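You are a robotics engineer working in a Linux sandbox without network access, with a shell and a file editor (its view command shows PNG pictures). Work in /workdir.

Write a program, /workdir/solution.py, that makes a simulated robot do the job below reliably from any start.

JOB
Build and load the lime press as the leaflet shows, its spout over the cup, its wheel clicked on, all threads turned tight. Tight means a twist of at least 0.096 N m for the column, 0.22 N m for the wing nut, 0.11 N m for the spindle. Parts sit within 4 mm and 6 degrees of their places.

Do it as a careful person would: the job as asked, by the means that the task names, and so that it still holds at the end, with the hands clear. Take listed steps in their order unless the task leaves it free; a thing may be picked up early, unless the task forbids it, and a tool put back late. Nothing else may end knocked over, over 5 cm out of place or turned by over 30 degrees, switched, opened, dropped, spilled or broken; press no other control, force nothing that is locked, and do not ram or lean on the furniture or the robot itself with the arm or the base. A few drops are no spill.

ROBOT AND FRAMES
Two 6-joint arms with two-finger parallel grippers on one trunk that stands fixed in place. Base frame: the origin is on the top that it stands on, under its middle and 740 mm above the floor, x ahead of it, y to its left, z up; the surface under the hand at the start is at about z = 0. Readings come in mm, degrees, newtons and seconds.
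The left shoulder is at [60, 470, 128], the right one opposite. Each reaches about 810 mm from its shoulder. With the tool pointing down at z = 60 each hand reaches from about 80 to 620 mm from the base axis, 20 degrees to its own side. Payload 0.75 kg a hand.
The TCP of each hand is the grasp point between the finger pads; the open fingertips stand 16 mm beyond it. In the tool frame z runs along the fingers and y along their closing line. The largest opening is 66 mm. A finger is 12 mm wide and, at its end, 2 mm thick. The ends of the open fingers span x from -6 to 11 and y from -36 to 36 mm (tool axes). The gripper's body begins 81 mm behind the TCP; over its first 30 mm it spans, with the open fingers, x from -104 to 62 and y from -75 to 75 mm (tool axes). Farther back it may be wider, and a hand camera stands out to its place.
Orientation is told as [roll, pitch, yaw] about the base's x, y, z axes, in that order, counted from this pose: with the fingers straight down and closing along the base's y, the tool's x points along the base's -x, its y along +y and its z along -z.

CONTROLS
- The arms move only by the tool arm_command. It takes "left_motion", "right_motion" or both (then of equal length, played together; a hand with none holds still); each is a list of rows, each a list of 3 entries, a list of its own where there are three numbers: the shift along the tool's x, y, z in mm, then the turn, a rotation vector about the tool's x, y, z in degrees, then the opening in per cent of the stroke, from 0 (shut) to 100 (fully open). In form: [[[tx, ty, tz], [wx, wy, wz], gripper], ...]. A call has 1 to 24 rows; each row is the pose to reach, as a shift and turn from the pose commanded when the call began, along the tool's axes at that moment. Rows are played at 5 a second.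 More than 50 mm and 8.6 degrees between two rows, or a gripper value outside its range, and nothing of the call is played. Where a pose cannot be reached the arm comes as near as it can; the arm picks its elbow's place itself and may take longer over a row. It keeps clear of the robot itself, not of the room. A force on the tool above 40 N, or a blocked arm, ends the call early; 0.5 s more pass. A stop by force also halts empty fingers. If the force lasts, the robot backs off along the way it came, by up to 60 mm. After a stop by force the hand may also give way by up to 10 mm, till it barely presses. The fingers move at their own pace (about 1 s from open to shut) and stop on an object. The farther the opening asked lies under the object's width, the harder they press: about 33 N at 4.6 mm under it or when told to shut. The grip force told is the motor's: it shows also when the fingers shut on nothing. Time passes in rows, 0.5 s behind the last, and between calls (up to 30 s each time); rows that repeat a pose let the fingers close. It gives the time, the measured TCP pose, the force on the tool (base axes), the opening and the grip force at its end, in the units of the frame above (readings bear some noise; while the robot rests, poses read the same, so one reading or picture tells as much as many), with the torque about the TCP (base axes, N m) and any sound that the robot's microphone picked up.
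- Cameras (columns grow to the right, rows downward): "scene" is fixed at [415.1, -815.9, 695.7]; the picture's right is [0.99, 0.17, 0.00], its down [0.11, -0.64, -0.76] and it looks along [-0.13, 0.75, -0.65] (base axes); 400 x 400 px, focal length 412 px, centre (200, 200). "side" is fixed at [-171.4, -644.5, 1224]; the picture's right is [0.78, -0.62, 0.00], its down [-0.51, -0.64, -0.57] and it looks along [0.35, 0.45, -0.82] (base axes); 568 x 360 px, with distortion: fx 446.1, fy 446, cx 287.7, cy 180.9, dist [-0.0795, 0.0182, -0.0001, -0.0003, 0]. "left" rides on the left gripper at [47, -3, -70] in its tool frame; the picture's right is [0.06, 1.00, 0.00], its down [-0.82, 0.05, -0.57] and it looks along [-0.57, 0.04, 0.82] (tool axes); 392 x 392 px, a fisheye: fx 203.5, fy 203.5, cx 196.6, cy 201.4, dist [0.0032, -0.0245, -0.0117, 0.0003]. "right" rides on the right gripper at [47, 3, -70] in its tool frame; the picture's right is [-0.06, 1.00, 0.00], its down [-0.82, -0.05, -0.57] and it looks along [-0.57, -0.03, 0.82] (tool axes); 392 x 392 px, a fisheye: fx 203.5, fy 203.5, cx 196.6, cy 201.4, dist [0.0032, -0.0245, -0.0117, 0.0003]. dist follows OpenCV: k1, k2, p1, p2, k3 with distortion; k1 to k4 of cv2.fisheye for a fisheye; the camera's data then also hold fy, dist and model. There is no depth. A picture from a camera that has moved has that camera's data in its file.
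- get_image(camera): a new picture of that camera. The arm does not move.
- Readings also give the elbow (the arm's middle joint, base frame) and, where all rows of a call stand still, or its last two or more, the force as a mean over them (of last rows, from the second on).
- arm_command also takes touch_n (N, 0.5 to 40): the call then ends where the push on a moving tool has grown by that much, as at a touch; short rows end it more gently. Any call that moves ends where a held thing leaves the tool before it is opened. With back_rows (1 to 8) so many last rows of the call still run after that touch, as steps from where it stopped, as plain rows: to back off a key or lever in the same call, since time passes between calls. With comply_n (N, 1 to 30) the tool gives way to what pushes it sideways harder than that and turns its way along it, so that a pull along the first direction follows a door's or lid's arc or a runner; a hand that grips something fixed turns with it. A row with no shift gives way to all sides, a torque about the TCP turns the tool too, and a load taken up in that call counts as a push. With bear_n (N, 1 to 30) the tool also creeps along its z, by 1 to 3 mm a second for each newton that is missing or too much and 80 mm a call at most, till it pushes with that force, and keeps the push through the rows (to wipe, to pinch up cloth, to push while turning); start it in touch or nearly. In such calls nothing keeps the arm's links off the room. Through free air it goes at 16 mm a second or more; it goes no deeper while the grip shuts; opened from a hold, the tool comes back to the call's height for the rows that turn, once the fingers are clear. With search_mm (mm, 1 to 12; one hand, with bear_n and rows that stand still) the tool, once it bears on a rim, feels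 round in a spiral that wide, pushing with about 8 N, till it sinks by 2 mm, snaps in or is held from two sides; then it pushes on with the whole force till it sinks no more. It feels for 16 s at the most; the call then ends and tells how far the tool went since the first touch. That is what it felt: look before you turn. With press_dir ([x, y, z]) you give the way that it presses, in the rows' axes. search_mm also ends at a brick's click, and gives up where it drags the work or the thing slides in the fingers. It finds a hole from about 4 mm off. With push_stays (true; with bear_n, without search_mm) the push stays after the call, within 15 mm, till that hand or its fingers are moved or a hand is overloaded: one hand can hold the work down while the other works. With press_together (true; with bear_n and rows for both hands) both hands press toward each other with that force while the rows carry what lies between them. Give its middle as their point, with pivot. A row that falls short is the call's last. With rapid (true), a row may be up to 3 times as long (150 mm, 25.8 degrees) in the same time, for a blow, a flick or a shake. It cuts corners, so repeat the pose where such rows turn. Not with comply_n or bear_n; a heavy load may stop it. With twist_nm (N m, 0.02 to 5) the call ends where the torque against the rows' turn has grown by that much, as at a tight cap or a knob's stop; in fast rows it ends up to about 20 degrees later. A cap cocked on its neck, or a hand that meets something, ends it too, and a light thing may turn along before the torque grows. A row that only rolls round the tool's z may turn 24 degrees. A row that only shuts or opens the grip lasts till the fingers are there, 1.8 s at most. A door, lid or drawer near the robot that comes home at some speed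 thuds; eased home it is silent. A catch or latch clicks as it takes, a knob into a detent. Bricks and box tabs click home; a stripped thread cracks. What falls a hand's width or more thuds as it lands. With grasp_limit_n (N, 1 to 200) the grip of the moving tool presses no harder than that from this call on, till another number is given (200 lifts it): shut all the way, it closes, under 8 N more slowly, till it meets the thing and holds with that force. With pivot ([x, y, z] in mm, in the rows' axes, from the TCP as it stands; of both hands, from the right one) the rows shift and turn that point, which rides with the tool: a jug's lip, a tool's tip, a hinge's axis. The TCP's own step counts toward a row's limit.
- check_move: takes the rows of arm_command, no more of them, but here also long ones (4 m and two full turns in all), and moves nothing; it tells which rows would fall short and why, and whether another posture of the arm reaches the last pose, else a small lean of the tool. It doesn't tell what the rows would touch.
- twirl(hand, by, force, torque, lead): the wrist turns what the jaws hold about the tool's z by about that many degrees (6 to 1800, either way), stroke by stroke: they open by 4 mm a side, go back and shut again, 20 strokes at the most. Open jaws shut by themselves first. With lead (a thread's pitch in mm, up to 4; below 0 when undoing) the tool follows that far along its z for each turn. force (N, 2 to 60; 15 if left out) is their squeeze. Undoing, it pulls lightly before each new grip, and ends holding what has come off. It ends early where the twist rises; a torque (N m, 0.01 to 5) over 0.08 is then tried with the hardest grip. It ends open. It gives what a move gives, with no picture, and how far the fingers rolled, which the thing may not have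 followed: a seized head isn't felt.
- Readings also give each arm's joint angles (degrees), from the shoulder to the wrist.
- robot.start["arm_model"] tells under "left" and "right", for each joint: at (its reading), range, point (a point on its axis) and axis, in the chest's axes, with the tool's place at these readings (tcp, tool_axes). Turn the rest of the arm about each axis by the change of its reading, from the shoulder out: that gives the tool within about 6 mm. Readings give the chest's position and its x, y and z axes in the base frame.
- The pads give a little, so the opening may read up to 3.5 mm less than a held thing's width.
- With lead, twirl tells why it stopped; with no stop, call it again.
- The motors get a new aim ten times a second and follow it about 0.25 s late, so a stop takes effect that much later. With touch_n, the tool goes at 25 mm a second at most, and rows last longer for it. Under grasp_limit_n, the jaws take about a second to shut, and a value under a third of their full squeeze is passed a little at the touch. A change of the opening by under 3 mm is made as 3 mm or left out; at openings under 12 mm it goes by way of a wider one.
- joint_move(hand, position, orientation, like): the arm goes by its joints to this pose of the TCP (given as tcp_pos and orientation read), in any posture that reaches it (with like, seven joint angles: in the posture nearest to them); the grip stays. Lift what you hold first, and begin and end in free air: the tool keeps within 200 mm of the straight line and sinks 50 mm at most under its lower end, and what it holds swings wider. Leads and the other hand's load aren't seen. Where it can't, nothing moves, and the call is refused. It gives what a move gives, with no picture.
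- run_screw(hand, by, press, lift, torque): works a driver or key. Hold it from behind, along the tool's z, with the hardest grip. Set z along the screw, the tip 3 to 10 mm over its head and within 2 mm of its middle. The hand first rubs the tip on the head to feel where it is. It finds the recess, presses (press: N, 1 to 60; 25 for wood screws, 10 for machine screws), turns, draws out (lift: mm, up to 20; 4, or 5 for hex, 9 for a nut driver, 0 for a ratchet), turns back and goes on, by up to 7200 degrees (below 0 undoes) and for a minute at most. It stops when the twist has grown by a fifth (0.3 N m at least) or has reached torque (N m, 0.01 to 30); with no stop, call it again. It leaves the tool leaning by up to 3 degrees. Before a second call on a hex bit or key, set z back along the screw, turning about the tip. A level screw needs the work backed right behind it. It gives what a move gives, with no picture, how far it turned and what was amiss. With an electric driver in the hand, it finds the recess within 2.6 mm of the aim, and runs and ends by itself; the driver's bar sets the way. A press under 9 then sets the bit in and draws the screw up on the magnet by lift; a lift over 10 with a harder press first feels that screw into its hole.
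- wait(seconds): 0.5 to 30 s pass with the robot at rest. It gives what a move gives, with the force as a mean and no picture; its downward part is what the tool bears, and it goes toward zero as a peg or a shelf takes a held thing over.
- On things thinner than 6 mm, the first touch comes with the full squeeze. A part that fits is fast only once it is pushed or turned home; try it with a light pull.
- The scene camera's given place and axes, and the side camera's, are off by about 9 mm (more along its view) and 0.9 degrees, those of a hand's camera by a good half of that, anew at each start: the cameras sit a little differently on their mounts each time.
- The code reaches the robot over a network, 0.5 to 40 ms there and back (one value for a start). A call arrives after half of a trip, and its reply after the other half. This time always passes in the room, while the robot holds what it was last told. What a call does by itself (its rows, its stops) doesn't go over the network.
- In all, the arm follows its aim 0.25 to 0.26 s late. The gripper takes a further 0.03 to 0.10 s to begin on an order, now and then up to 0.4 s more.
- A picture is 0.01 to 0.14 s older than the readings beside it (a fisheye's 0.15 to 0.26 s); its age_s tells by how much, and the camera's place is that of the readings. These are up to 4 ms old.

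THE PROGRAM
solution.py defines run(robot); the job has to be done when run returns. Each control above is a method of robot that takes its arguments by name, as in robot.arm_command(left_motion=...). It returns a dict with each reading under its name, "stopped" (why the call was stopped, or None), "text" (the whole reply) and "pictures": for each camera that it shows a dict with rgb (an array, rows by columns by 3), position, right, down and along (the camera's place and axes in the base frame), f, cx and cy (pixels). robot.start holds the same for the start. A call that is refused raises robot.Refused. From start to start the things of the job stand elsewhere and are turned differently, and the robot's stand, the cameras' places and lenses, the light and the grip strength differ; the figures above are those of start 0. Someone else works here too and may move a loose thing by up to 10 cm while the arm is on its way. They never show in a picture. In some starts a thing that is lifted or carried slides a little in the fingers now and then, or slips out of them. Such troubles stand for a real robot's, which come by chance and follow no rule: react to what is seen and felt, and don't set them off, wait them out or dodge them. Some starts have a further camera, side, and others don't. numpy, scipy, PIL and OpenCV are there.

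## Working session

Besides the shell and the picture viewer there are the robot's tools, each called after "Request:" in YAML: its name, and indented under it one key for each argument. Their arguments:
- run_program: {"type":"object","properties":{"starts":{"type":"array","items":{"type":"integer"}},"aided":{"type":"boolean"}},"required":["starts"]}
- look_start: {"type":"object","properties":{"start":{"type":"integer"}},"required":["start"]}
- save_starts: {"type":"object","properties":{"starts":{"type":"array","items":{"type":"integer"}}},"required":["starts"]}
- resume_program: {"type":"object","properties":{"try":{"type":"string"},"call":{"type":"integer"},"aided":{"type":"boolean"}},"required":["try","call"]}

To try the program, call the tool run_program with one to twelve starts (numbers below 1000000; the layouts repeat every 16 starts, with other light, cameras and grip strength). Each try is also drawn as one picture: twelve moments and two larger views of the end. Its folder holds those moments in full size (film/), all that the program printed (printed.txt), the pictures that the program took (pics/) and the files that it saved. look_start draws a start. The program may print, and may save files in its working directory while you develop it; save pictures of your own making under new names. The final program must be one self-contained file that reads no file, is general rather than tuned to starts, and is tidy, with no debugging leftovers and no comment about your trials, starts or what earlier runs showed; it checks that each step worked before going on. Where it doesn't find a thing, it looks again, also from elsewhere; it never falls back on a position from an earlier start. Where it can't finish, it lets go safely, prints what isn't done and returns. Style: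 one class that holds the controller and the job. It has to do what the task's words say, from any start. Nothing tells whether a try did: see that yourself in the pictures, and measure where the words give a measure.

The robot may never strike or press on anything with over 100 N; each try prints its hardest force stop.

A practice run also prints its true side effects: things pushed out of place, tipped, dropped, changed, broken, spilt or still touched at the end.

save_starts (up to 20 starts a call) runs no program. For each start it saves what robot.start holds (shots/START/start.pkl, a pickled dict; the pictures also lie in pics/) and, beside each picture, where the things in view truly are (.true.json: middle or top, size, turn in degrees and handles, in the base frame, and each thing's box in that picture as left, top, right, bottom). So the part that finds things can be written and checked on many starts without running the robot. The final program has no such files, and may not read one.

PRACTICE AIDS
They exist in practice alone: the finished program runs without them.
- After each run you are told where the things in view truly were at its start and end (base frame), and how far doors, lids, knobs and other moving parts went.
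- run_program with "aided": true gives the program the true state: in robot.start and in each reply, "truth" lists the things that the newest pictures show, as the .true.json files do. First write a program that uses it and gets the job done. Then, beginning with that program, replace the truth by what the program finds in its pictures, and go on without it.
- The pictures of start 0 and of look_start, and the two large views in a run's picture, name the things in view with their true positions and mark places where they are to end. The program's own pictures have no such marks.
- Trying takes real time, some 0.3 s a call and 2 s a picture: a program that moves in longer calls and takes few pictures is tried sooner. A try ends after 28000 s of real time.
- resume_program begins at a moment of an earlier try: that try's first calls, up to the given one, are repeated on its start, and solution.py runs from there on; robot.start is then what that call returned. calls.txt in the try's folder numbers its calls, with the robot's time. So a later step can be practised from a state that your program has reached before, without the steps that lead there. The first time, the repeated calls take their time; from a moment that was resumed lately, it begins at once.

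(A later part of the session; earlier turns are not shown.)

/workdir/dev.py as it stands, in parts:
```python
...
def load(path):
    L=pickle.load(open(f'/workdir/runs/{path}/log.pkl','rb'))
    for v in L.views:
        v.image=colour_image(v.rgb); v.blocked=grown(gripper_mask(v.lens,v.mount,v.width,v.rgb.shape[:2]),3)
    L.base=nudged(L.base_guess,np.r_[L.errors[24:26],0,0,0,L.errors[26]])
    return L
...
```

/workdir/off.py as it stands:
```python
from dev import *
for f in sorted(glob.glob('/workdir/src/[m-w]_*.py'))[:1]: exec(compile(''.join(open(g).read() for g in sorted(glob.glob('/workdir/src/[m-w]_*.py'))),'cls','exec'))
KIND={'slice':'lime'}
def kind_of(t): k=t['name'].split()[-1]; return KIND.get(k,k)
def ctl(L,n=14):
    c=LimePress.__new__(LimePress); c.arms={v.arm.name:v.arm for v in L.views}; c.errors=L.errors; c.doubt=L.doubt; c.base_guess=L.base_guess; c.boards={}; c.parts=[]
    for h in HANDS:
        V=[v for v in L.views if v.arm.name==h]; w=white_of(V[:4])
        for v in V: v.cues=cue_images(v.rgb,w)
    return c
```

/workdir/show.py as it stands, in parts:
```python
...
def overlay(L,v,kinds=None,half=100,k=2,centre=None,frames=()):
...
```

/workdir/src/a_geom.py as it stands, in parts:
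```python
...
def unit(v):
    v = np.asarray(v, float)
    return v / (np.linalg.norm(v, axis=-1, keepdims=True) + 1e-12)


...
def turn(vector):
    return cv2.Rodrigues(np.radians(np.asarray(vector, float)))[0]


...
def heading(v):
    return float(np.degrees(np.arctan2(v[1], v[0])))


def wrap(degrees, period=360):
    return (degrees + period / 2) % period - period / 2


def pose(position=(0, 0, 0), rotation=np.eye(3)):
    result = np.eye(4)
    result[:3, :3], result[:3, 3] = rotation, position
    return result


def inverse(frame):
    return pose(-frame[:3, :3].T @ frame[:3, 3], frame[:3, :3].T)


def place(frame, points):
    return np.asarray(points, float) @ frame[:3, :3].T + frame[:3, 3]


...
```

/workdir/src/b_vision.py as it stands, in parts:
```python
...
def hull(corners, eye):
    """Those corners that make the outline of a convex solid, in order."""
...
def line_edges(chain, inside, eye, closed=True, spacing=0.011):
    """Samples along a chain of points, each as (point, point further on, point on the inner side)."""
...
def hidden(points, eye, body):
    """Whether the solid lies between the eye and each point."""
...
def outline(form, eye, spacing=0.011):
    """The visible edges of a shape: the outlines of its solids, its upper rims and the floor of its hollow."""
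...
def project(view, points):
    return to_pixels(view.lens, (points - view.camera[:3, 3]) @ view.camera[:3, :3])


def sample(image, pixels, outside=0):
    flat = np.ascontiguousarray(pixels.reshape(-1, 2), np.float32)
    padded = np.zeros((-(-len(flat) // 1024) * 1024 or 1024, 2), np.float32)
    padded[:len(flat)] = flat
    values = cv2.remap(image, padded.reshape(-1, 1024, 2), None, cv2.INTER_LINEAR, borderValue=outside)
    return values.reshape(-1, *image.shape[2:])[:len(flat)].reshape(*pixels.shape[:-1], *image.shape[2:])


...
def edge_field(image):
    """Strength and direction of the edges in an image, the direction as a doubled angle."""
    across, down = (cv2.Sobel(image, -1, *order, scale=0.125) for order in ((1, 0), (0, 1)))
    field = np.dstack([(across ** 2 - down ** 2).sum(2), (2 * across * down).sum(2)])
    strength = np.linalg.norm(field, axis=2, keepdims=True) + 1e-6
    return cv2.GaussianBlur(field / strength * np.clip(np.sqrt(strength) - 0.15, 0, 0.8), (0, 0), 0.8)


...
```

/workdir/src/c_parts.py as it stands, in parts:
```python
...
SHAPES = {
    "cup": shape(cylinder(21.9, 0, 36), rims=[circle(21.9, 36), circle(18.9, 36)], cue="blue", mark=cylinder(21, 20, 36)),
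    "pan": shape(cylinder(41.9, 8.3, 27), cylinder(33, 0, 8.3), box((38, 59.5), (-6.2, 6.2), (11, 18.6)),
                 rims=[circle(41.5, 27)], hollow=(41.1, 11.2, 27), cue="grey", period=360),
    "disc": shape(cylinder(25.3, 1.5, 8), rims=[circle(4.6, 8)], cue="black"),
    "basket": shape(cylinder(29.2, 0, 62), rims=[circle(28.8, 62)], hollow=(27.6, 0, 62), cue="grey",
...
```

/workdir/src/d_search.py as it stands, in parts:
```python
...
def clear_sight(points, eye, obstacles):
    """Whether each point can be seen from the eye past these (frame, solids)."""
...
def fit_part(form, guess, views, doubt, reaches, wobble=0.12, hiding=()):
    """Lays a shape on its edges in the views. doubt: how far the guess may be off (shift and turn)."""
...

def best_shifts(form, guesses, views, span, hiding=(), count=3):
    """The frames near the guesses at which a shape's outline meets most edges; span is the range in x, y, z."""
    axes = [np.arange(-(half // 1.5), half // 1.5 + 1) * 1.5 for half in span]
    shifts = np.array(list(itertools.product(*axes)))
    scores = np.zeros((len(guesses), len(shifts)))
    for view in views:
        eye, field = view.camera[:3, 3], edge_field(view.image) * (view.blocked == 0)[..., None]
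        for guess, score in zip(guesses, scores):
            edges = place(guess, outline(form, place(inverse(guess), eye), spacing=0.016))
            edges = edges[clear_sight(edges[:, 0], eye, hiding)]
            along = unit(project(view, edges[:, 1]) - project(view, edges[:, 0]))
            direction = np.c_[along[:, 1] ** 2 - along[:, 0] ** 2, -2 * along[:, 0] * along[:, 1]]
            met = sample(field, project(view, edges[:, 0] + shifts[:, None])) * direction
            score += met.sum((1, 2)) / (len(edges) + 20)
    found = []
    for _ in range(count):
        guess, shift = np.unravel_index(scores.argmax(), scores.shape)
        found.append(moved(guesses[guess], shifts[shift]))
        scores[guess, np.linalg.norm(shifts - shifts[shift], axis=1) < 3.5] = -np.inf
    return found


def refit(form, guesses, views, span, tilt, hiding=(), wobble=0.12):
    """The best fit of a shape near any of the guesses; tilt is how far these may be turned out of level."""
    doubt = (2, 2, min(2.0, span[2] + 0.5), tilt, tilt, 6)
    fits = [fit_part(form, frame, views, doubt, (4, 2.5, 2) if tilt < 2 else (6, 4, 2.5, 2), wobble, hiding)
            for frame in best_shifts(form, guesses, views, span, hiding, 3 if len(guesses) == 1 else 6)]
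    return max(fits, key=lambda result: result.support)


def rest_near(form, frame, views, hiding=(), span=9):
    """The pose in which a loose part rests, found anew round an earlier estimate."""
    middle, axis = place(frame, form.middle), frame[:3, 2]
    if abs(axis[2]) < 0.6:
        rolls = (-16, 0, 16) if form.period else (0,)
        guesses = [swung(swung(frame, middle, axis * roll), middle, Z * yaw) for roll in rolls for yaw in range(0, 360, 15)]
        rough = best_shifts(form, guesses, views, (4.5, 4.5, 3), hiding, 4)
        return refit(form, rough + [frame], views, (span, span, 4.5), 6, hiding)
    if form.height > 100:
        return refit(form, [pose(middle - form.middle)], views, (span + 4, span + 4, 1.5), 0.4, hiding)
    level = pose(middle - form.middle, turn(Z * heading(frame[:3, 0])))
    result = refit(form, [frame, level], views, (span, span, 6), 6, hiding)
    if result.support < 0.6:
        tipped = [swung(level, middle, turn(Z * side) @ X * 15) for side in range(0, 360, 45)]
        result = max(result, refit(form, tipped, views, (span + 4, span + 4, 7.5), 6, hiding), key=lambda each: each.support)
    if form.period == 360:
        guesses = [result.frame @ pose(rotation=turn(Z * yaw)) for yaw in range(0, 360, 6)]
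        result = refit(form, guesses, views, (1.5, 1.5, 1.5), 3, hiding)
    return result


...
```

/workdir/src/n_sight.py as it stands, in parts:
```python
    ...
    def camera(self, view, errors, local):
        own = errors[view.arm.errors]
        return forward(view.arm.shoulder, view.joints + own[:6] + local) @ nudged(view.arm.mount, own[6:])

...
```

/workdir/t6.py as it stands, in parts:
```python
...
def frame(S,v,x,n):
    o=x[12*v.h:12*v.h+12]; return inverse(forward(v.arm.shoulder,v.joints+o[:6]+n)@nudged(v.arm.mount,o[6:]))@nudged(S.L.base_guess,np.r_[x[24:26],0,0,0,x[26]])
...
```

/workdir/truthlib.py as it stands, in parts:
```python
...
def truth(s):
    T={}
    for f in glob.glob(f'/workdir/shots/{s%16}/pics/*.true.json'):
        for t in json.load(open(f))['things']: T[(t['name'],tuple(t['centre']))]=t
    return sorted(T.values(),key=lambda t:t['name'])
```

Request:
run_program:
  starts: [0,3,5]
  aided: true

```text
start 0: the program ran to its end; ended at 375 s after 284 calls; force stops 0; side effects: none; picture: runs/020_start0/film.png
truly, at the start (base frame, mm): red press base middle [306.0, -30.0, 30.0], turned -90.0 degrees; blue juice cup middle [201.0, 385.0, 18.0], turned -132.0 degrees; juice pan middle [424.0, 347.0, 21.0], turned -123.0 degrees; black drain disc middle [278.0, 328.0, 14.0], turned -166.0 degrees; steel basket middle [445.0, 132.0, 41.0], turned 180.0 degrees; lime slice middle [122.0, 271.0, 6.0], turned -13.0 degrees; lime slice middle [226.0, 148.0, 16.0], turned 130.0 degrees; wooden plunger middle [313.0, 165.0, 38.0], turned -90.0 degrees; red crossbar middle [349.0, -286.0, 31.0], turned -89.0 degrees; washer middle [282.0, -199.0, 22.0], turned -89.0 degrees; washer middle [222.0,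 -200.0, 22.0], turned -89.0 degrees; column middle [418.0, -201.0, 94.0], turned -89.0 degrees; wing nut middle [387.0, -327.0, 18.0], turned 55.0 degrees; column middle [418.0, -260.0, 94.0], turned -89.0 degrees; wing nut middle [192.0, -387.0, 18.0], turned -53.0 degrees; spindle middle [544.0, -387.0, 12.0], turned -58.0 degrees
truly, at the end (base frame, mm): red press base middle [306.0, -30.0, 30.0], turned -90.0 degrees; blue juice cup middle [260.0, -29.0, 36.0], turned -130.0 degrees; juice pan middle [319.0, -29.0, 66.0], turned -91.0 degrees; black drain disc middle [329.0, -29.0, 67.0], turned 165.0 degrees; steel basket middle [329.0, -30.0, 94.0], turned 163.0 degrees; lime slice middle [328.0, -26.0, 89.0], turned 0.0 degrees; lime slice middle [329.0, -30.0, 77.0], turned 128.0 degrees; wooden plunger middle [329.0, -31.0, 123.0], turned -108.0 degrees; red crossbar middle [349.0, -286.0, 31.0], turned -89.0 degrees; washer middle [282.0, -199.0, 22.0], turned -89.0 degrees; washer middle [222.0, -200.0, 22.0], turned -89.0 degrees; column middle [418.0, -201.0, 94.0], turned -89.0 degrees; wing nut middle [387.0, -327.0, 18.0], turned 55.0 degrees; column middle [418.0, -260.0, 94.0], turned -89.0 degrees; wing nut middle [192.0, -387.0, 18.0], turned -53.0 degrees; spindle middle [544.0, -387.0, 12.0], turned -58.0 degrees
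k 162 t=223 disc
  measure basket [450.3 137.4  39.6] [0.01, -0.03, 1.0] support 0.50 colour 0.63
  plan basket left lean 10 w 58.4 cost 3 148
  last look 0.50 0.60 [ 0.3  0.  -1.   0.1  0.1 -0. ] [ 0.8 -1.1 -1.3 -0.4 -0.3 -0.1]
  grasp [ 0.2  0.6 -1.   0.2  0.2  0. ] w 58.5 f 18.9 [0.1, 0.6, 2.8]
  base True [0.  0.3 0.1]
  hold 0.72 252 [ 1.4 -0.3 -2.3  0.6  0.5 -0.1]
  sight disc 0.72 20 [ 0.2  0.1 -0.  -0. ]
  poke [0. 0.] at [-0.2  0.7 11.2] reached 3.0 of entry 8.0 [0.3, -1.2, -0.7]
  down to -0.9 [1.0, -1.0, 2.5]
  base True [0.1 0.1 0. ]
  base True [-0.2  0.   0. ]
  inspect basket 0.51 [-0.5  2.  -1.7  2.4  1.4 -2.1] [23.   3.  61.8]
TRUE basket [([22.0, 2.0, 94.0], 163.0, 0)]
== mark 193 t=261 basket
  measure lime [230.7 150.7  16.2] [0.0, -0.0, 1.0] support 1.00 colour 0.83
  plan lime left lean 10 w 45.2 cost 13 98
  last look 0.89 0.94 [-0.2 -0.5 -0.2 -0.2  0.  -0.3] [-0.3 -0.7 -0.3 -0.3 -0.1  0. ]
  grasp [-0.2  0.3 -0.6  0.2  0.  -0.1] w 43.3 f 4.0 [0.0, 3.2, 0.9]
  base True [-0.1  0.2 -0. ]
  hold 0.74 169 [ 0.4  0.1  0.4 -0.   1.  -0. ]
  sight basket 0.52 130 [-0.1 -2.9  0.  -0.1]
  down to 50.4 [2.0, -2.1, -1.2]
TRUE lime [([-184.0, 301.0, 6.0], -13.0, 0), ([23.0, -1.0, 77.0], 129.0, 0)]
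== mark 223 t=298 lime
  measure lime [125.3 272.5   6.4] [0.01, 0.0, 1.0] support 0.82 colour 0.81
  plan lime left lean 10 w 45.2 cost 15 89
  last look 0.81 0.83 [-0.2 -0.2 -0.   0.   0.2 -0.1] [-0.2 -0.4 -0.2 -0.1  0.   0. ]
  grasp [-0.6  0.3  0.9  0.2  0.3 -0. ] w 43.1 f 3.4 [-0.5, -1.0, -1.4]
  base True [ 0.2 -0.   0. ]
  hold 0.79 170 [ 1.1  0.   0.7 -0.   0.4 -0. ]
  sight basket 0.51 146 [-0.2 -0.1 -0.   0.1]
  down to 37.5 [0.3, -1.3, 1.0]
TRUE lime [([21.0, 4.0, 89.0], 0.0, 0), ([23.0, 0.0, 77.0], 128.0, 0)]
== mark 251 t=334 lime
  measure plunger [316.9 169.1  38.9] [-0.01, 0.0, 1.0] support 0.81 colour 0.86
  plan plunger left lean 10 w 17.4 cost 3 183
  last look 0.82 0.85 [-0.1 -0.2  0.1 -0.5 -0.1 -0.1] [-0.1 -0.2 -0.1 -0.3 -0.1 -0. ]
  grasp [-0.1 -0.2 -0.2 -0.2  0.2  0.3] w 16.5 f 32.8 [2.0, -2.7, 0.5]
  base True [ 0.  -0.1 -0. ]
  hold 0.72 140 [-0.3  0.2 -1.5 -0.1 -0.3  0. ]
  sight basket 0.53 113 [ 0.   0.1 -0.  -0. ]
  poke [0. 0.] at [ 0.3 -0.4 33.4] reached 26.8 of entry 30.0 [3.2, -6.5, 1.3]
  down to 1.8 [3.0, -5.2, 1.4]
  base True [-0.1  0.2 -0. ]
  base True [-0.1  0.1  0.1]
  inspect plunger 0.74 [ 2.  -2.6 -0.7 -0.4 -1.  -3.2] [24.7 -2.5 94.9]
TRUE plunger [([23.0, -1.0, 123.0], -108.0, 0)]
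== mark 284 t=375 plunger

start 3: the program ran to its end; ended at 811 s after 648 calls; force stops 0; side effects: none; picture: runs/020_start3/film.png
truly, at the start (base frame, mm): red press base middle [356.0, 20.0, 30.0], turned -90.0 degrees; blue juice cup middle [198.0, 298.0, 18.0], turned 52.0 degrees; juice pan middle [505.0, 312.0, 24.0], turned -29.0 degrees; black drain disc middle [363.0, 336.0, 14.0], turned -91.0 degrees; steel basket middle [470.0, 197.0, 41.0], turned -91.0 degrees; lime slice middle [242.0, 483.0, 6.0], turned 4.0 degrees; lime slice middle [290.0, 188.0, 16.0], turned 129.0 degrees; wooden plunger middle [377.0, 204.0, 38.0], turned -91.0 degrees; red crossbar middle [401.0, -235.0, 31.0], turned -90.0 degrees; washer middle [336.0, -147.0, 22.0], turned -90.0 degrees; washer middle [276.0, -147.0, 22.0], turned -90.0 degrees; column middle [471.0, -150.0, 94.0], turned -90.0 degrees; wing nut middle [336.0, -215.0, 20.0], turned -90.0 degrees; column middle [471.0, -210.0, 94.0], turned -90.0 degrees; wing nut middle [276.0, -215.0, 20.0], turned -90.0 degrees; spindle middle [492.0, -356.0, 19.0], turned -125.0 degrees
truly, at the end (base frame, mm): red press base middle [356.0, 20.0, 30.0], turned -90.0 degrees; blue juice cup middle [310.0, 20.0, 36.0], turned 81.0 degrees; juice pan middle [369.0, 22.0, 66.0], turned -92.0 degrees; black drain disc middle [378.0, 22.0, 67.0], turned -119.0 degrees; steel basket middle [102.0, 107.0, 31.0], turned -165.0 degrees; lime slice middle [375.0, 22.0, 77.0], turned -56.0 degrees; lime slice middle [376.0, 27.0, 89.0], turned -161.0 degrees; wooden plunger middle [378.0, 22.0, 123.0], turned -107.0 degrees; red crossbar middle [401.0, -235.0, 31.0], turned -90.0 degrees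; washer middle [336.0, -147.0, 22.0], turned -90.0 degrees; washer middle [276.0, -147.0, 22.0], turned -90.0 degrees; column middle [471.0, -150.0, 94.0], turned -90.0 degrees; wing nut middle [336.0, -215.0, 20.0], turned -90.0 degrees; column middle [471.0, -210.0, 94.0], turned -90.0 degrees; wing nut middle [276.0, -215.0, 20.0], turned -90.0 degrees; spindle middle [492.0, -356.0, 19.0], turned -125.0 degrees
pport 0.25 colour 0.66
  measure lime [252.8 148.7  14.2] [0.07, 0.07, 1.0] support 0.24 colour 0.26
  measure lime [338.  167.6  13.5] [0.27, -0.16, 0.95] support 0.28 colour 0.25
  measure lime [229.9 134.4   8.1] [0.09, -0.13, 0.99] support 0.33 colour 0.35
  measure lime [242.4 113.7  19.2] [-0.0, -0.16, 0.99] support 0.18 colour 0.62
  measure lime [203.1  97.   24.7] [0.09, 0.33, 0.94] support 0.16 colour 0.35
  measure lime [216.2 114.7   1.6] [0.15, -0.36, 0.92] support 0.27 colour 0.34
  measure lime [206.7 110.4  19.3] [0.3, -0.19, 0.94] support 0.17 colour 0.34
  measure lime [237.3 114.5  27.6] [-0.07, 0.43, 0.9] support 0.23 colour 0.75
  measure lime [203.5 103.2  20.2] [0.27, 0.0, 0.96] support 0.13 colour 0.31
  measure lime [257.9 103.9   8.8] [0.06, -0.27, 0.96] support 0.17 colour 0.51
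TROUBLE the lime is not to be found
  measure lime [201.9 121.2  -2.2] [0.28, -0.14, 0.95] support 0.17 colour 0.24
  measure lime [175.1 105.1  11.9] [0.08, -0.28, 0.96] support 0.25 colour 0.30
  measure lime [183.7  80.7  26.1] [-0.17, 0.2, 0.96] support 0.13 colour 0.29
  measure lime [238.6  80.1  14.5] [0.33, 0.03, 0.94] support 0.21 colour 0.45
  measure lime [166.6  79.6  13. ] [-0.18, -0.26, 0.95] support 0.14 colour 0.00
  measure lime [183.8 112.7   7.9] [-0.0, 0.01, 1.0] support 0.60 colour 0.66
  plan lime left lean 0 w 45.2 cost 11 153
  last look 0.64 0.74 [-0.1 -0.1 -0.2 -0.   0.4  0.3] [-0.2 -0.1 -0.2 -0.1  0.1  0. ]
  grasp [-0.1 -0.7 -0.6 -0.2 -0.   0. ] w 42.8 f 5.0 [-0.7, -0.7, 4.8]
  base True [ 0. -0. -0.]
  hold 0.79 196 [-2.3 -0.1  0.8  0.4 -3.  -0. ]
  sight basket 0.18 144 [-0.4 -0.3 -0.  -0. ]
  down to 38.8 [2.0, -2.5, 1.3]
TRUE lime [([19.0, 2.0, 77.0], -56.0, 0), ([20.0, 8.0, 89.0], -161.0, 0)]
== mark 616 t=770 lime
  measure plunger [371.5 205.3  39. ] [-0.01, 0.01, 1.0] support 0.85 colour 0.78
  plan plunger left lean 10 w 17.4 cost 3 169
  last look 0.83 0.80 [ 0.3 -0.   0.1 -0.2 -0.3 -0.2] [ 0.3 -0.1  0.1 -0.1 -0.2 -0. ]
  grasp [-0.2  0.1  0.2  0.  -0.   0.1] w 16.5 f 32.9 [1.4, -1.3, -0.2]
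  base True [-0.1  0.2  0. ]
  hold 0.55 156 [-0.   0.2 -0.3 -0.1 -0.5  0. ]
  sight basket 0.19 114 [-1.1 -0.7 -0.   0. ]
  poke [0. 0.] at [-0.1  0.6 33.8] reached 19.6 of entry 30.0 [3.6, -5.8, 1.1]
  down to 1.5 [3.2, -3.8, 3.6]
  base True [ 0.2  0.2 -0. ]
  base True [-0.1  0.1 -0. ]
  inspect plunger 0.55 [ 0.1 -0.6  1.5  0.2 -0.1  0.5] [22.9  2.1 96.7]
TRUE plunger [([22.0, 2.0, 123.0], -107.0, 0)]
== mark 648 t=811 plunger

start 5: the program ran to its end; ended at 414 s after 302 calls; force stops 0; side effects: press plate is still touched; picture: runs/020_start5/film.png
truly, at the start (base frame, mm): red press base middle [355.0, 20.0, 30.0], turned -90.0 degrees; blue juice cup middle [219.0, 339.0, 18.0], turned 103.0 degrees; juice pan middle [483.0, 345.0, 24.0], turned 178.0 degrees; black drain disc middle [357.0, 340.0, 14.0], turned -94.0 degrees; steel basket middle [481.0, 173.0, 41.0], turned 82.0 degrees; lime slice middle [270.0, 463.0, 6.0], turned 81.0 degrees; lime slice middle [277.0, 195.0, 16.0], turned 126.0 degrees; wooden plunger middle [365.0, 207.0, 38.0], turned -94.0 degrees; red crossbar middle [401.0, -235.0, 31.0], turned -90.0 degrees; washer middle [336.0, -147.0, 22.0], turned -90.0 degrees; washer middle [276.0, -147.0, 22.0], turned -90.0 degrees; column middle [471.0, -150.0, 94.0], turned -90.0 degrees; wing nut middle [440.0, -308.0, 18.0], turned -87.0 degrees; column middle [471.0, -210.0, 94.0], turned -90.0 degrees; wing nut middle [276.0, -215.0, 20.0], turned -90.0 degrees; spindle middle [402.0, -416.0, 12.0], turned 124.0 degrees
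truly, at the end (base frame, mm): red press base middle [355.0, 20.0, 30.0], turned -90.0 degrees; blue juice cup middle [310.0, 19.0, 36.0], turned 117.0 degrees; juice pan middle [369.0, 18.0, 66.0], turned -75.0 degrees; black drain disc middle [378.0, 21.0, 67.0], turned -121.0 degrees; steel basket middle [346.0, 214.0, 41.0], turned 62.0 degrees; lime slice middle [393.0, 133.0, 21.0], turned 47.0 degrees; lime slice middle [378.0, 21.0, 77.0], turned 115.0 degrees; wooden plunger middle [384.0, 4.0, 125.0], turned -112.0 degrees; red crossbar middle [401.0, -235.0, 31.0], turned -90.0 degrees; washer middle [336.0, -147.0, 22.0], turned -90.0 degrees; washer middle [276.0, -147.0, 22.0], turned -90.0 degrees; column middle [471.0, -150.0, 94.0], turned -90.0 degrees; wing nut middle [440.0, -308.0, 18.0], turned -87.0 degrees; column middle [471.0, -210.0, 94.0], turned -90.0 degrees; wing nut middle [276.0, -215.0, 20.0], turned -90.0 degrees; spindle middle [402.0, -416.0, 12.0], turned 124.0 degrees
2 -0.1 -0.1] w 43.4 f 3.7 [-0.5, 0.7, 3.2]
  base True [-0.  -0.1  0. ]
  hold 0.70 214 [-0.5 -0.  -0.2 -0.1  1.6  0.1]
  sight basket 0.28 170 [ 0.8  0.3 -0.  -0. ]
  down to 50.7 [0.8, -1.0, 1.0]
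TRUE lime [([-85.0, 443.0, 6.0], 81.0, 0), ([26.0, 0.0, 77.0], 115.0, 0)]
== mark 214 t=290 lime
  measure lime [274.7 462.9   7.1] [-0.0, -0.01, 1.0] support 0.72 colour 0.78
  plan lime left lean 10 w 45.2 cost 15 110
  last look 0.72 0.76 [ 0.  -0.1 -0.1 -0.1  0.3 -0.1] [ 0.1 -0.2 -0.1 -0.   0.   0. ]
  grasp [-0.4  0.5 -0.9 -0.1 -0.4  0.3] w 43.1 f 3.6 [0.4, 0.1, 2.8]
  base True [ 0.1  0.1 -0. ]
  hold 0.69 212 [-1.6  0.  -0.1 -0.2 -0.2  0.1]
  sight basket 0.45 147 [-0.2 -2.1 -0.2 -0. ]
  down to 37.7 [1.9, -2.1, 0.2]
TRUE lime [([22.0, 2.0, 89.0], 25.0, 0), ([23.0, 1.0, 77.0], 115.0, 0)]
== mark 241 t=336 lime
  measure plunger [365.2 210.8  35.1] [0.0, 0.0, 1.0] support 0.49 colour 0.55
  plan plunger left lean 10 w 17.4 cost 3 171
  last look 0.33 0.08 [-0.2 -0.   0.1 -0.   0.1  0. ] [-0.1  0.2 -0.   0.1 -0.  -0. ]
TROUBLE the plunger has been moved
  measure plunger [354.8 209.2  39.7] [-0.01, 0.01, 1.0] support 0.45 colour 0.56
  plan plunger left lean 10 w 17.4 cost 3 168
  last look 0.41 0.37 [ 0.4  0.4 -0.1  0.4 -0.   0.3] [ 0.8 -0.1 -0.6  0.1  0.1  0. ]
  grasp [ 2.5 -2.3  6.6 -0.7 -0.9  0.1] w 16.4 f 30.5 [0.1, -2.0, 17.1]
  base True [-0.2 -0.  -0. ]
  hold 0.17 183 [ 2.9  0.6  0.3 -0.1  2.2  0. ]
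  sight basket 0.37 98 [ 0.4 -2.6  0.   0. ]
  poke [0. 0.] at [ 0.2 -1.5 32.7] reached 22.5 of entry 30.0 [4.4, -6.0, 1.4]
  down to -3.0 [3.4, -6.2, 0.8]
  base True [ 0.1 -0.  -0. ]
  base True [-0.2 -0.   0.1]
  inspect plunger 0.22 [-6.2  0.7 -8.6 -4.2  4.  -0.7] [18.2 -2.8 86.7]
TROUBLE the plunger does not sit in its place
  measure plunger [388.4   5.1 111.9] [-0.01, -0.03, 1.0] support 0.73 colour 0.93
  plan plunger left lean 20 w 17.4 cost 19 29
  last look 0.68 0.71 [ 0.1 -1.8  0.3 -2.1 -0.3  0.4] [-0.1  0.2  0.3 -0.4 -0.   0. ]
  grasp [-0.9 -0.2  0.3 -0.   0.2 -0.4] w 16.4 f 32.9 [2.1, -1.5, -0.5]
TROUBLE the left arm finds no free way
Traceback (most recent call last):
  File "solution.py", line 1481, in run
    try: experiment(c)
         ~~~~~~~~~~^^^
  File "solution.py", line 1507, in experiment
    att(c,c.stack,plunger,site(basket,[0,0,32],30))
    ~~~^^^^^^^^^^^^^^^^^^^^^^^^^^^^^^^^^^^^^^^^^^^^
  File "solution.py", line 1492, in att
    else: raise Trouble('gave up')
          ^^^^^^^^^^^^^^^^^^^^^^^^
<run_path>.Trouble: gave up
```

```bash
cd /workdir; sed -n '/mark.*disc/,/mark.*basket/p' runs/020_start3/printed.txt | cut -c1-150 | head -50; echo ------; sed -n '1,/mark.*basket/p' runs/020_start5/printed.txt | cut -c1-150 | tail -48
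```

```text
== mark 198 t=264 disc
  measure basket [466.3 201.1  40.5] [0.02, -0.05, 1.0] support 0.52 colour 0.78
  plan basket left lean 0 w 58.4 cost 1 169
  last look 0.49 0.47 [-0.1 -1.8 -0.7 -1.6  0.2  0.1] [-0.2 -0.4 -0.3 -0.3  0.2  0.1]
  grasp [ 0.5 -0.   1.2 -0.3 -0.1 -0.4] w 58.3 f 18.5 [-0.5, 1.8, 2.5]
  base True [ 0.4 -0.2  0. ]
  hold 0.63 333 [-1.6  0.7 -1.9 -0.6 -0.6  0.1]
  sight disc 0.81 17 [-0.6  0.2 -0.  -0. ]
  poke [0. 0.] at [-0.6 -0.2 10.7] reached 3.4 of entry 8.0 [2.0, -4.9, -0.7]
  down to -0.6 [3.4, -4.7, 1.0]
  base True [0.  0.  0.1]
  base True [-0.  -0.  -0.1]
  inspect basket 0.44 [-6.8 -1.5 -0.3  0.   6.7 -0.1] [16.  -0.1 63. ]
TROUBLE the basket does not sit in its place
  measure basket [374.2  23.4  93.4] [0.01, -0.08, 1.0] support 0.58 colour 0.19
  plan basket left lean 10 w 58.4 cost 3 173
  last look 0.52 0.62 [ 0.4 -0.7 -0.8 -0.4 -0.3  0.2] [ 0.3 -1.1 -0.9 -0.9  0.2  0.2]
  grasp [-0.4 -0.2 -1.5 -0.1  0.1  0. ] w 58.5 f 19.0 [0.2, 0.6, 2.0]
  base True [0.  0.3 0.1]
  hold 0.66 323 [-1.5 -0.5 -1.8  0.8 -1.7 -0.1]
  sight disc 0.68 25 [-0.5 -1.1  0.   0. ]
  poke [0. 0.] at [1.6 0.5 8.2] reached 1.5 of entry 8.0 [1.4, -0.5, -0.1]
  down to -0.6 [2.5, -4.1, 5.3]
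  base True [0. 0. 0.]
  base True [-0.1  0.  -0. ]
  inspect basket 0.49 [ 0.5  2.3 -1.3  3.   1.  -0.5] [22.8  2.7 62. ]
TRUE basket [([21.0, 1.0, 94.0], -126.0, 0)]
== mark 262 t=343 basket
------
  poke [0. 0.] at [-0.8 -0.4  9.5] reached 1.6 of entry 7.3 [0.0, -1.3, 1.3]
  down to 0.8 [0.3, -1.3, 6.4]
  base True [ 0.1 -0.2 -0. ]
  base True [ 0.2  0.3 -0.1]
  inspect cup 0.68 [ 0.3 -1.3  1.6  0.3 -1.5  0.8] [-44.8  -1.3  19.6]
TRUE cup [([-45.0, -1.0, 36.0], 117.0, 0)]
== mark 94 t=131 cup
  measure pan [488.1 335.6  23.7] [0.0, -0.01, 1.0] support 0.47 colour 0.83
  plan pan left lean 0 w 1.6 cost 5 93
  last look 0.43 0.49 [-0.6  0.1  0.6  0.   0.7 -0.1] [-0.3  0.2  1.4  0.2  0.2 -0.2]
  grasp [ 0.1  0.  -0.3 -0.   0.1  0.1] w 1.9 f 33.0 [0.9, -0.4, 2.5]
  base True [-0.   0.   0.1]
  hold 0.48 291 [-2.4  0.5  0.4  0.  -2.6 -0.2]
  poke [0. 0.] at [-0.2  0.3 12. ] reached 1.4 of entry 8.0 [-1.5, 1.3, -2.4]
  down to 1.3 [0.6, 1.1, 2.9]
  base True [0.1 0.1 0.1]
  base True [-0.4  0.1  0.1]
  inspect pan 0.48 [ 0.6 -1.   0.3 -0.9 -2.3 -0.2] [23.5 -1.  52.3]
TRUE pan [([15.0, -3.0, 66.0], -74.0, 0)]
== mark 126 t=177 pan
  measure disc [360.8 339.1  14.5] [0.0, 0.0, 1.0] support 0.90 colour 0.97
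  plan disc left lean 0 w 50.6 cost 8 127
  last look 0.91 0.92 [ 0.3 -0.   0.   0.2 -0.1  0.2] [ 0.4 -0.1  0.   0.1 -0.1  0. ]
  grasp [-0.  -0.1  0.   0.1 -0.2 -0.3] w 49.9 f 32.5 [2.5, -1.0, -0.9]
  base True [0.2 0.  0.1]
  hold 0.49 162 [ 0.1  0.1 -0.6  0.2 -4.4  0. ]
  sight pan 0.44 351 [-0.1  0.5  0.2  1.5]
  poke [0. 0.] at [-0.2 -0.1 10.6] reached 2.4 of entry 8.0 [4.5, -5.6, 3.5]
  down to 0.8 [0.4, -1.2, 0.3]
  base True [0.1 0.  0. ]
  base True [-0.5 -0.1  0. ]
  inspect disc 0.83 [ 1.  -0.3  0.8  0.6 -0.6 -0.1] [24.4 -0.8 64.2]
TRUE disc [([25.0, 0.0, 67.0], -123.0, 0)]
== mark 157 t=218 disc
  measure basket [486.  173.   40.6] [-0.04, -0.08, 1.0] support 0.47 colour 0.70
  plan basket left lean 10 w 58.4 cost 3 152
  last look 0.37 0.41 [ 0.3 -0.   0.5 -0.3 -0.1 -0.1] [ 0.2  0.7  0.7  0.1 -0.2 -0.1]
  grasp [ 0.2 -0.2 -1.4  0.1  0.1 -0.2] w 58.9 f 19.1 [1.7, -2.1, 4.2]
  base True [ 0.1  0.1 -0. ]
  hold 0.71 366 [-1.1 -0.9  1.   1.3 -1.1 -0.2]
  sight disc 0.84 33 [-0.3 -0.   0.  -0. ]
  poke [0. 0.] at [0.3 0.3 9.6] reached 0.3 of entry 8.0 [0.4, -1.4, 1.6]
  down to 0.3 [0.4, -1.4, 1.6]
  base True [ 0.2 -0.  -0.1]
  base True [-0.2  0.   0.1]
  inspect basket 0.57 [ 0.2  1.9 -1.8  2.4  0.5  1.9] [24.2  1.1 61.6]
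TRUE basket [([24.0, 1.0, 94.0], 67.0, 0)]
== mark 185 t=254 basket
```

```bash
cd /workdir && sed -n '/mark.*basket/,$p' runs/020_start3/printed.txt | cut -c1-150 | head -24; echo ------; sed -n '/mark.*basket/,$p' runs/020_start5/printed.txt | cut -c1-150 | head -10; python3 show.py 020_start3 | cut -c1-1500;  python3 show.py 020_start5 | cut -c1-1500
```

```text
== mark 262 t=343 basket
  measure lime [233.  490.4  -4. ] [0.29, -0.01, 0.96] support 0.06 colour 0.00
  measure lime [297.5 496.4   6.3] [-0.02, -0.04, 1.0] support 0.65 colour 0.86
  measure lime [296.  495.8   7.9] [-0.01, -0.02, 1.0] support 0.67 colour 0.85
  plan lime left lean 0 w 45.2 cost 12 111
  last look 0.72 0.82 [ 0.2  0.  -0.4  0.2 -0.2 -0.1] [ 0.2 -0.1 -0.2  0.  -0.1 -0. ]
  grasp [ 0.2  0.9 -0.3  0.3 -0.2  0.1] w 43.4 f 3.7 [1.1, 0.4, -0.7]
  base True [-0.1 -0.2  0.1]
  hold 0.77 197 [-0.2 -0.   0.1  0.4  1.2  0. ]
  sight basket 0.30 149 [ 0.7 -0.5 -0.1  0. ]
  down to 47.8 [4.2, -6.4, 0.8]
TRUE lime [([20.0, 0.0, 77.0], -55.0, 0), ([-66.0, 168.0, 16.0], 129.0, 0)]
== mark 301 t=404 lime
  measure lime [287.1 182.2  12.8] [0.25, -0.35, 0.9] support 0.29 colour 0.25
  measure lime [328.6 155.1  23.9] [-0.19, 0.21, 0.96] support 0.25 colour 0.66
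  measure lime [252.8 148.7  14.2] [0.07, 0.07, 1.0] support 0.24 colour 0.26
  measure lime [338.  167.6  13.5] [0.27, -0.16, 0.95] support 0.28 colour 0.25
  measure lime [229.9 134.4   8.1] [0.09, -0.13, 0.99] support 0.33 colour 0.35
  measure lime [242.4 113.7  19.2] [-0.0, -0.16, 0.99] support 0.18 colour 0.62
  measure lime [203.1  97.   24.7] [0.09, 0.33, 0.94] support 0.16 colour 0.35
  measure lime [216.2 114.7   1.6] [0.15, -0.36, 0.92] support 0.27 colour 0.34
  measure lime [206.7 110.4  19.3] [0.3, -0.19, 0.94] support 0.17 colour 0.34
  measure lime [237.3 114.5  27.6] [-0.07, 0.43, 0.9] support 0.23 colour 0.75
  measure lime [203.5 103.2  20.2] [0.27, 0.0, 0.96] support 0.13 colour 0.31
------
== mark 185 t=254 basket
  measure lime [281.  195.3  16.5] [0.0, 0.0, 1.0] support 0.94 colour 0.75
  plan lime left lean 10 w 45.2 cost 13 111
  last look 0.80 0.88 [ 0.2 -0.3 -0.2 -0.4 -0.4  0. ] [ 0.3 -0.3 -0.2 -0.4 -0.3 -0. ]
  grasp [ 0.   0.1 -0.   0.2 -0.1 -0.1] w 43.4 f 3.7 [-0.5, 0.7, 3.2]
  base True [-0.  -0.1  0. ]
  hold 0.70 214 [-0.5 -0.  -0.2 -0.1  1.6  0.1]
  sight basket 0.28 170 [ 0.8  0.3 -0.  -0. ]
  down to 50.7 [0.8, -1.0, 1.0]
TRUE lime [([-85.0, 443.0, 6.0], 81.0, 0), ([26.0, 0.0, 77.0], 115.0, 0)]
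20 l look_at  n68 | 21 l look_at  n71 | 22 l pick  n74 | 23 l hover cup n82 | 24 l stack  n94 | 25 l look_at  n97 | 26 l look_at  n100 | 27 l look_at  n103 | 28 l pick  n106 | 29 l hover pan n115 | 30 l stack  n127 | 31 l look_at  n130 | 32 l look_at  n133 | 33 l look_at  n136 | 34 l pick  n139 | 35 l hover pan n150 | 36 l stack  n162 | 37 l look_at  n165 | 38 l look_at  n168 | 39 l look_at  n171 | 40 l pick  n174 | 41 l hover disc n183 | 42 l stack  n195 | 43 l look_at  n198 | 44 l look_at  n201 | 45 l look_at  n204 | 46 l pick  n207 | 47 l hover basket n215 | 48 l stack  n224 | 49 l look_at  n227 | 50 l look_at  n230 | 51 l look_at  n233 | 52 l pick  n236 | 53 l hover basket n247 | 54 l stack  n259 | 55 l look_at  n262 | 56 l look_at  n265 | 57 l look_at  n268 | 58 l look_at  n271 | 59 l look_at  n274 | 60 l pick  n277 | 61 l hover lime n288 | 62 l lime  n301 | 63 l look_at  n304 | 64 l look_at  n307 | 73 l look_at  n336 | 74 l look_at  n339 | 83 l look_at  n368 | 84 l look_at  n371 | 93 l look_at  n400 | 94 l look_at  n403 | 103 l look_at  n432 | 104 l look_at  n435 | 113 l look_at  n464 | 114 l look_at  n467 | 123 l look_at  n496 | 124 l look_at  n499 | 133 l look_at  n528 | 134 l look_at  n531 | 143 l look_at  n560 | 144 l look_at  n563 | 153 l look_at  n592 | 154 l look_at  n595 | 155 l pick  n598 | 156 l hover lime n606 | 157 l lime  n616 | 158 l look_at  n619 | 159 l look_at  n622 | 160 l pick  n625 | 161 l hover plunger n635 | 162 l stack  n645 | 163 l look_at  n648
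20 l look_at  n68 | 21 l look_at  n71 | 22 l pick  n74 | 23 l hover cup n82 | 24 l stack  n91 | 25 l look_at  n94 | 26 l look_at  n97 | 27 l look_at  n100 | 28 l pick  n103 | 29 l hover pan n111 | 30 l stack  n123 | 31 l look_at  n126 | 32 l look_at  n129 | 33 l look_at  n132 | 34 l pick  n135 | 35 l hover disc n145 | 36 l stack  n154 | 37 l look_at  n157 | 38 l look_at  n160 | 39 l look_at  n163 | 40 l pick  n166 | 41 l hover basket n174 | 42 l stack  n182 | 43 l look_at  n185 | 44 l look_at  n188 | 45 l look_at  n191 | 46 l pick  n194 | 47 l hover lime n202 | 48 l lime  n214 | 49 l look_at  n217 | 50 l look_at  n220 | 51 l pick  n223 | 52 l hover lime n231 | 53 l lime  n241 | 54 l look_at  n244 | 55 l look_at  n247 | 56 l pick  n250 | 57 l look_at  n253 | 58 l look_at  n256 | 59 l pick  n259 | 60 l hover plunger n270 | 61 l stack  n282 | 62 l look_at  n285 | 63 l look_at  n288 | 64 l look_at  n291 | 65 l pick  n294
```

```bash
cd /workdir && python3 - <<'E'
from show import *
ims=[]
for r,idx in (('020_start3',(48,49,61,62)),('020_start5',(31,47,48,53))):
    L=load(r)
    for i in idx:
        v=L.views[i]; ims.append(cv2.resize(overlay(L,v,['basket'] if i!=31 else ['pan'],130,2,(196,180)),(330,330),interpolation=cv2.INTER_AREA))
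        print(r,i,[(t['name'][-6:],t['centre'],t['tilt']) for t in (v.truth['things'] if isinstance(v.truth,dict) else v.truth) if 'basket' in t['name']])
cv2.imwrite('v/s.png',np.vstack([np.hstack(ims[:4]),np.hstack(ims[4:])]))
E
```

```text
020_start3 48 [('basket', [378.0, 22.0, 94.0], 0)]
020_start3 49 [('basket', [378.0, 22.0, 94.0], 0)]
020_start3 61 [('basket', [377.0, 21.0, 94.0], 0)]
020_start3 62 [('basket', [379.0, 22.0, 121.0], 0)]
020_start5 31 [('basket', [481.0, 173.0, 41.0], 0)]
020_start5 47 [('basket', [379.0, 21.0, 94.0], 0)]
020_start5 48 [('basket', [380.0, 21.0, 94.0], 0)]
020_start5 53 [('basket', [375.0, 23.0, 120.0], 1)]
```

View /workdir/v/s.png

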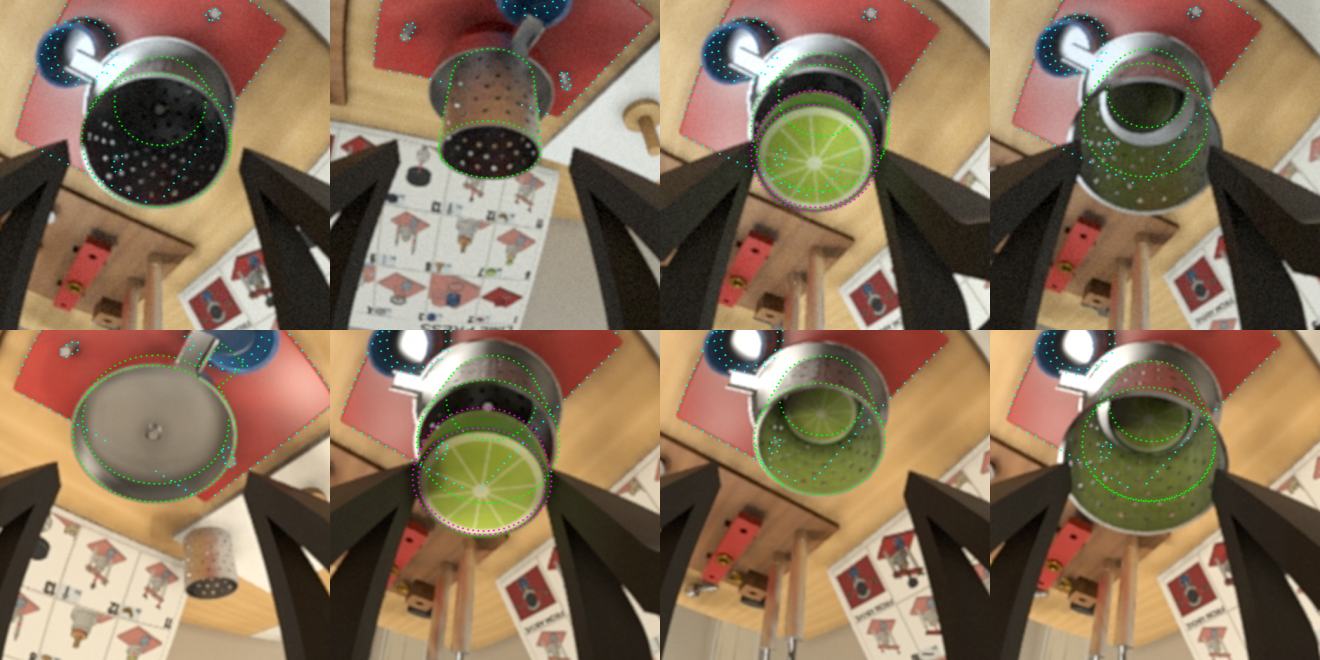

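```bash
cd /workdir && python3 - <<'E'
from show import *
ims=[]
for r,idx in (('020_start5',(26,27,28,29)),('020_start3',(26,27,30,31))):
    L=load(r); F=dict(L.views[28].parts)['pan']
    for i in idx:
        v=L.views[i]
        if i<29: v.parts=[('pan',F)]
        c=project(v,place(dict(v.parts)['pan'] if not v.load else v.camera@inverse(v.mount)@v.hold,[0,0,20]))
        ims.append(cv2.resize(overlay(L,v,['pan'],100,2,tuple(c)),(300,300),interpolation=cv2.INTER_AREA))
cv2.imwrite('v/s.png',np.vstack([np.hstack(ims[:4]),np.hstack(ims[4:])]))
E
grep -n -i "pan\b" runs/020_start3/printed.txt | cut -c1-140
```

```text
15:  measure pan [503.5 323.2  23.3] [-0.01, -0.0, 1.0] support 0.51 colour 0.84
16:  plan pan left lean 0 w 1.6 cost 1 94
25:  inspect pan 0.55 [ 1.6 -0.3  0.3 -0.8 -0.1  4.7] [24.5 -0.3 52.3]
26:TROUBLE the pan does not sit in its place
27:  measure pan [375.9  21.9  66.1] [0.0, 0.03, 1.0] support 0.53 colour 0.55
28:  plan pan left lean 0 w 1.6 cost 1 174
37:  inspect pan 0.59 [ 1.2  0.4  0.5 -0.8 -0.  -1.3] [24.2  0.4 52.5]
38:TRUE pan [([14.0, 1.0, 66.0], -93.0, 0)]
39:== mark 165 t=221 pan
46:  sight pan 0.51 324 [-0.   0.2  0.1  0.8]
```

View /workdir/v/s.png

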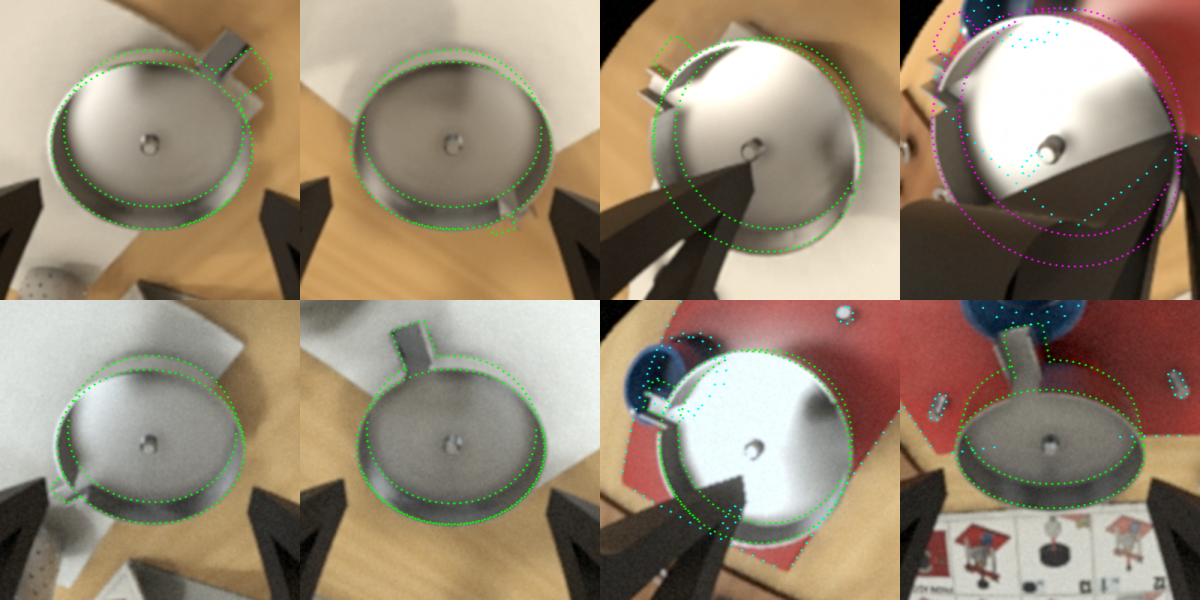

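```bash
cd /workdir && python3 - <<'E'
s=open('src/d_search.py').read()
old=s[s.index("def best_shifts("):s.index("    found = []\n    for _ in range(count):")]
new='''def edges_met(view, field, edges, shifts):
    """How well edge samples, moved by each of the shifts, meet the edges of a view."""
    along = unit(project(view, edges[:, 1]) - project(view, edges[:, 0]))
    direction = np.c_[along[:, 1] ** 2 - along[:, 0] ** 2, -2 * along[:, 0] * along[:, 1]]
    return (sample(field, project(view, edges[:, 0] + shifts[:, None])) * direction).sum((1, 2))


def best_shifts(form, guesses, views, span, hiding=(), count=3):
    """The frames near the guesses at which a shape's outline meets most edges; span is the range in x, y, z."""
    axes = [np.arange(-(half // 1.5), half // 1.5 + 1) * 1.5 for half in span]
    shifts = np.array(list(itertools.product(*axes)))
    scores = np.zeros((len(guesses), len(shifts)))
    for view in views:
        eye, field = view.camera[:3, 3], edge_field(view.image) * (view.blocked == 0)[..., None]
        for guess, score in zip(guesses, scores):
            edges = place(guess, outline(form, place(inverse(guess), eye), spacing=0.016))
            edges = edges[clear_sight(edges[:, 0], eye, hiding)]
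            score += edges_met(view, field, edges, shifts) / (len(edges) + 20)
'''
s=s.replace(old,new)
s=s.replace('''def rest_near(''','''def aim_spout(form, frame, views, hiding=()):
    """Fits the pan anew after turning it so that its spout meets most edges."""
    guesses = [frame @ pose(rotation=turn(Z * yaw)) for yaw in np.arange(0, 360, 1.5)]
    scores = np.zeros(len(guesses))
    for view in views:
        field = edge_field(view.image) * (view.blocked == 0)[..., None]
        for index, guess in enumerate(guesses):
            eye = place(inverse(guess), view.camera[:3, 3])
            edges = line_edges(hull(form.solids[2].corners, eye), form.solids[2].centre, eye, spacing=0.006)
            edges = place(guess, edges[~hidden(edges[:, 0], eye, form.solids[0])])
            scores[index] += edges_met(view, field, edges, np.zeros((1, 3)))[0]
    best = guesses[np.argmax(scores + 0.5 * (np.roll(scores, 1) + np.roll(scores, -1)))]
    return fit_part(form, best, views, (1, 1, 1, 1, 1, 2), (2.5, 2), hiding=hiding)


def rest_near(''')
s=s.replace('''    if form.period == 360:
        guesses = [result.frame @ pose(rotation=turn(Z * yaw)) for yaw in range(0, 360, 6)]
        result = refit(form, guesses, views, (1.5, 1.5, 1.5), 3, hiding)
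    return result
''','''    return aim_spout(form, result.frame, views, hiding) if form.period == 360 else result
''')
open('src/d_search.py','w').write(s)
E
cat > t14.py <<'E'
from off import *
form=SHAPES['pan']
for run,idx in (('020_start5',(26,30)),('020_start3',(26,30,32,36)),('020_start0',(26,30)),('019_start0',(26,70))):
  L=load(run)
  for i in idx:
    V=L.views[i:i+2]; F=dict(V[0].parts)['pan']; t=time.time(); r=rest_near(form,F,V); T=[t for t in (V[1].truth['things'] if isinstance(V[1].truth,dict) else V[1].truth) if 'pan' in t['name']][0]
    print(run,i,V[0].tag,place(r.frame,form.middle),r.frame[:3,2],'%.2f yaw %.0f true %.0f %.1fs'%(r.support,heading(r.frame[:3,0]),wrap(T['yaw']-90),time.time()-t))
E
python3 t14.py
```

```text
020_start5 26 look_at [488.23 335.56  23.54] [ 0. -0.  1.] 0.44 yaw 90 true 88 1.5s
020_start5 30 stack [381.68  19.13  65.77] [-0.04  0.02  1.  ] 0.51 yaw -166 true -164 1.7s
020_start3 26 look_at [503.46 323.23  23.26] [-0.01 -0.    1.  ] 0.51 yaw -120 true -119 1.3s
020_start3 30 stack [376.17  21.32  65.83] [-0.    0.01  1.  ] 0.55 yaw -175 true -177 1.5s
020_start3 32 look_at [375.9   21.87  66.13] [0.   0.03 1.  ] 0.54 yaw -175 true -177 1.2s
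020_start3 36 stack [376.06  21.71  66.03] [-0.    0.01  1.  ] 0.57 yaw 179 true 177 1.4s
020_start0 26 look_at [433.85 347.55  20.21] [0.1  0.24 0.96] 0.67 yaw 148 true 147 0.4s
020_start0 30 stack [335.39 -25.15  65.26] [-0.02  0.01  1.  ] 0.71 yaw 179 true 178 0.4s
019_start0 26 look_at [433.98 347.42  20.7 ] [0.1  0.25 0.96] 0.66 yaw 148 true 147 1.2s
019_start0 70 inspect [334.66 -24.33  65.88] [-0.02  0.02  1.  ] 0.66 yaw 179 true 179 0.4s
```

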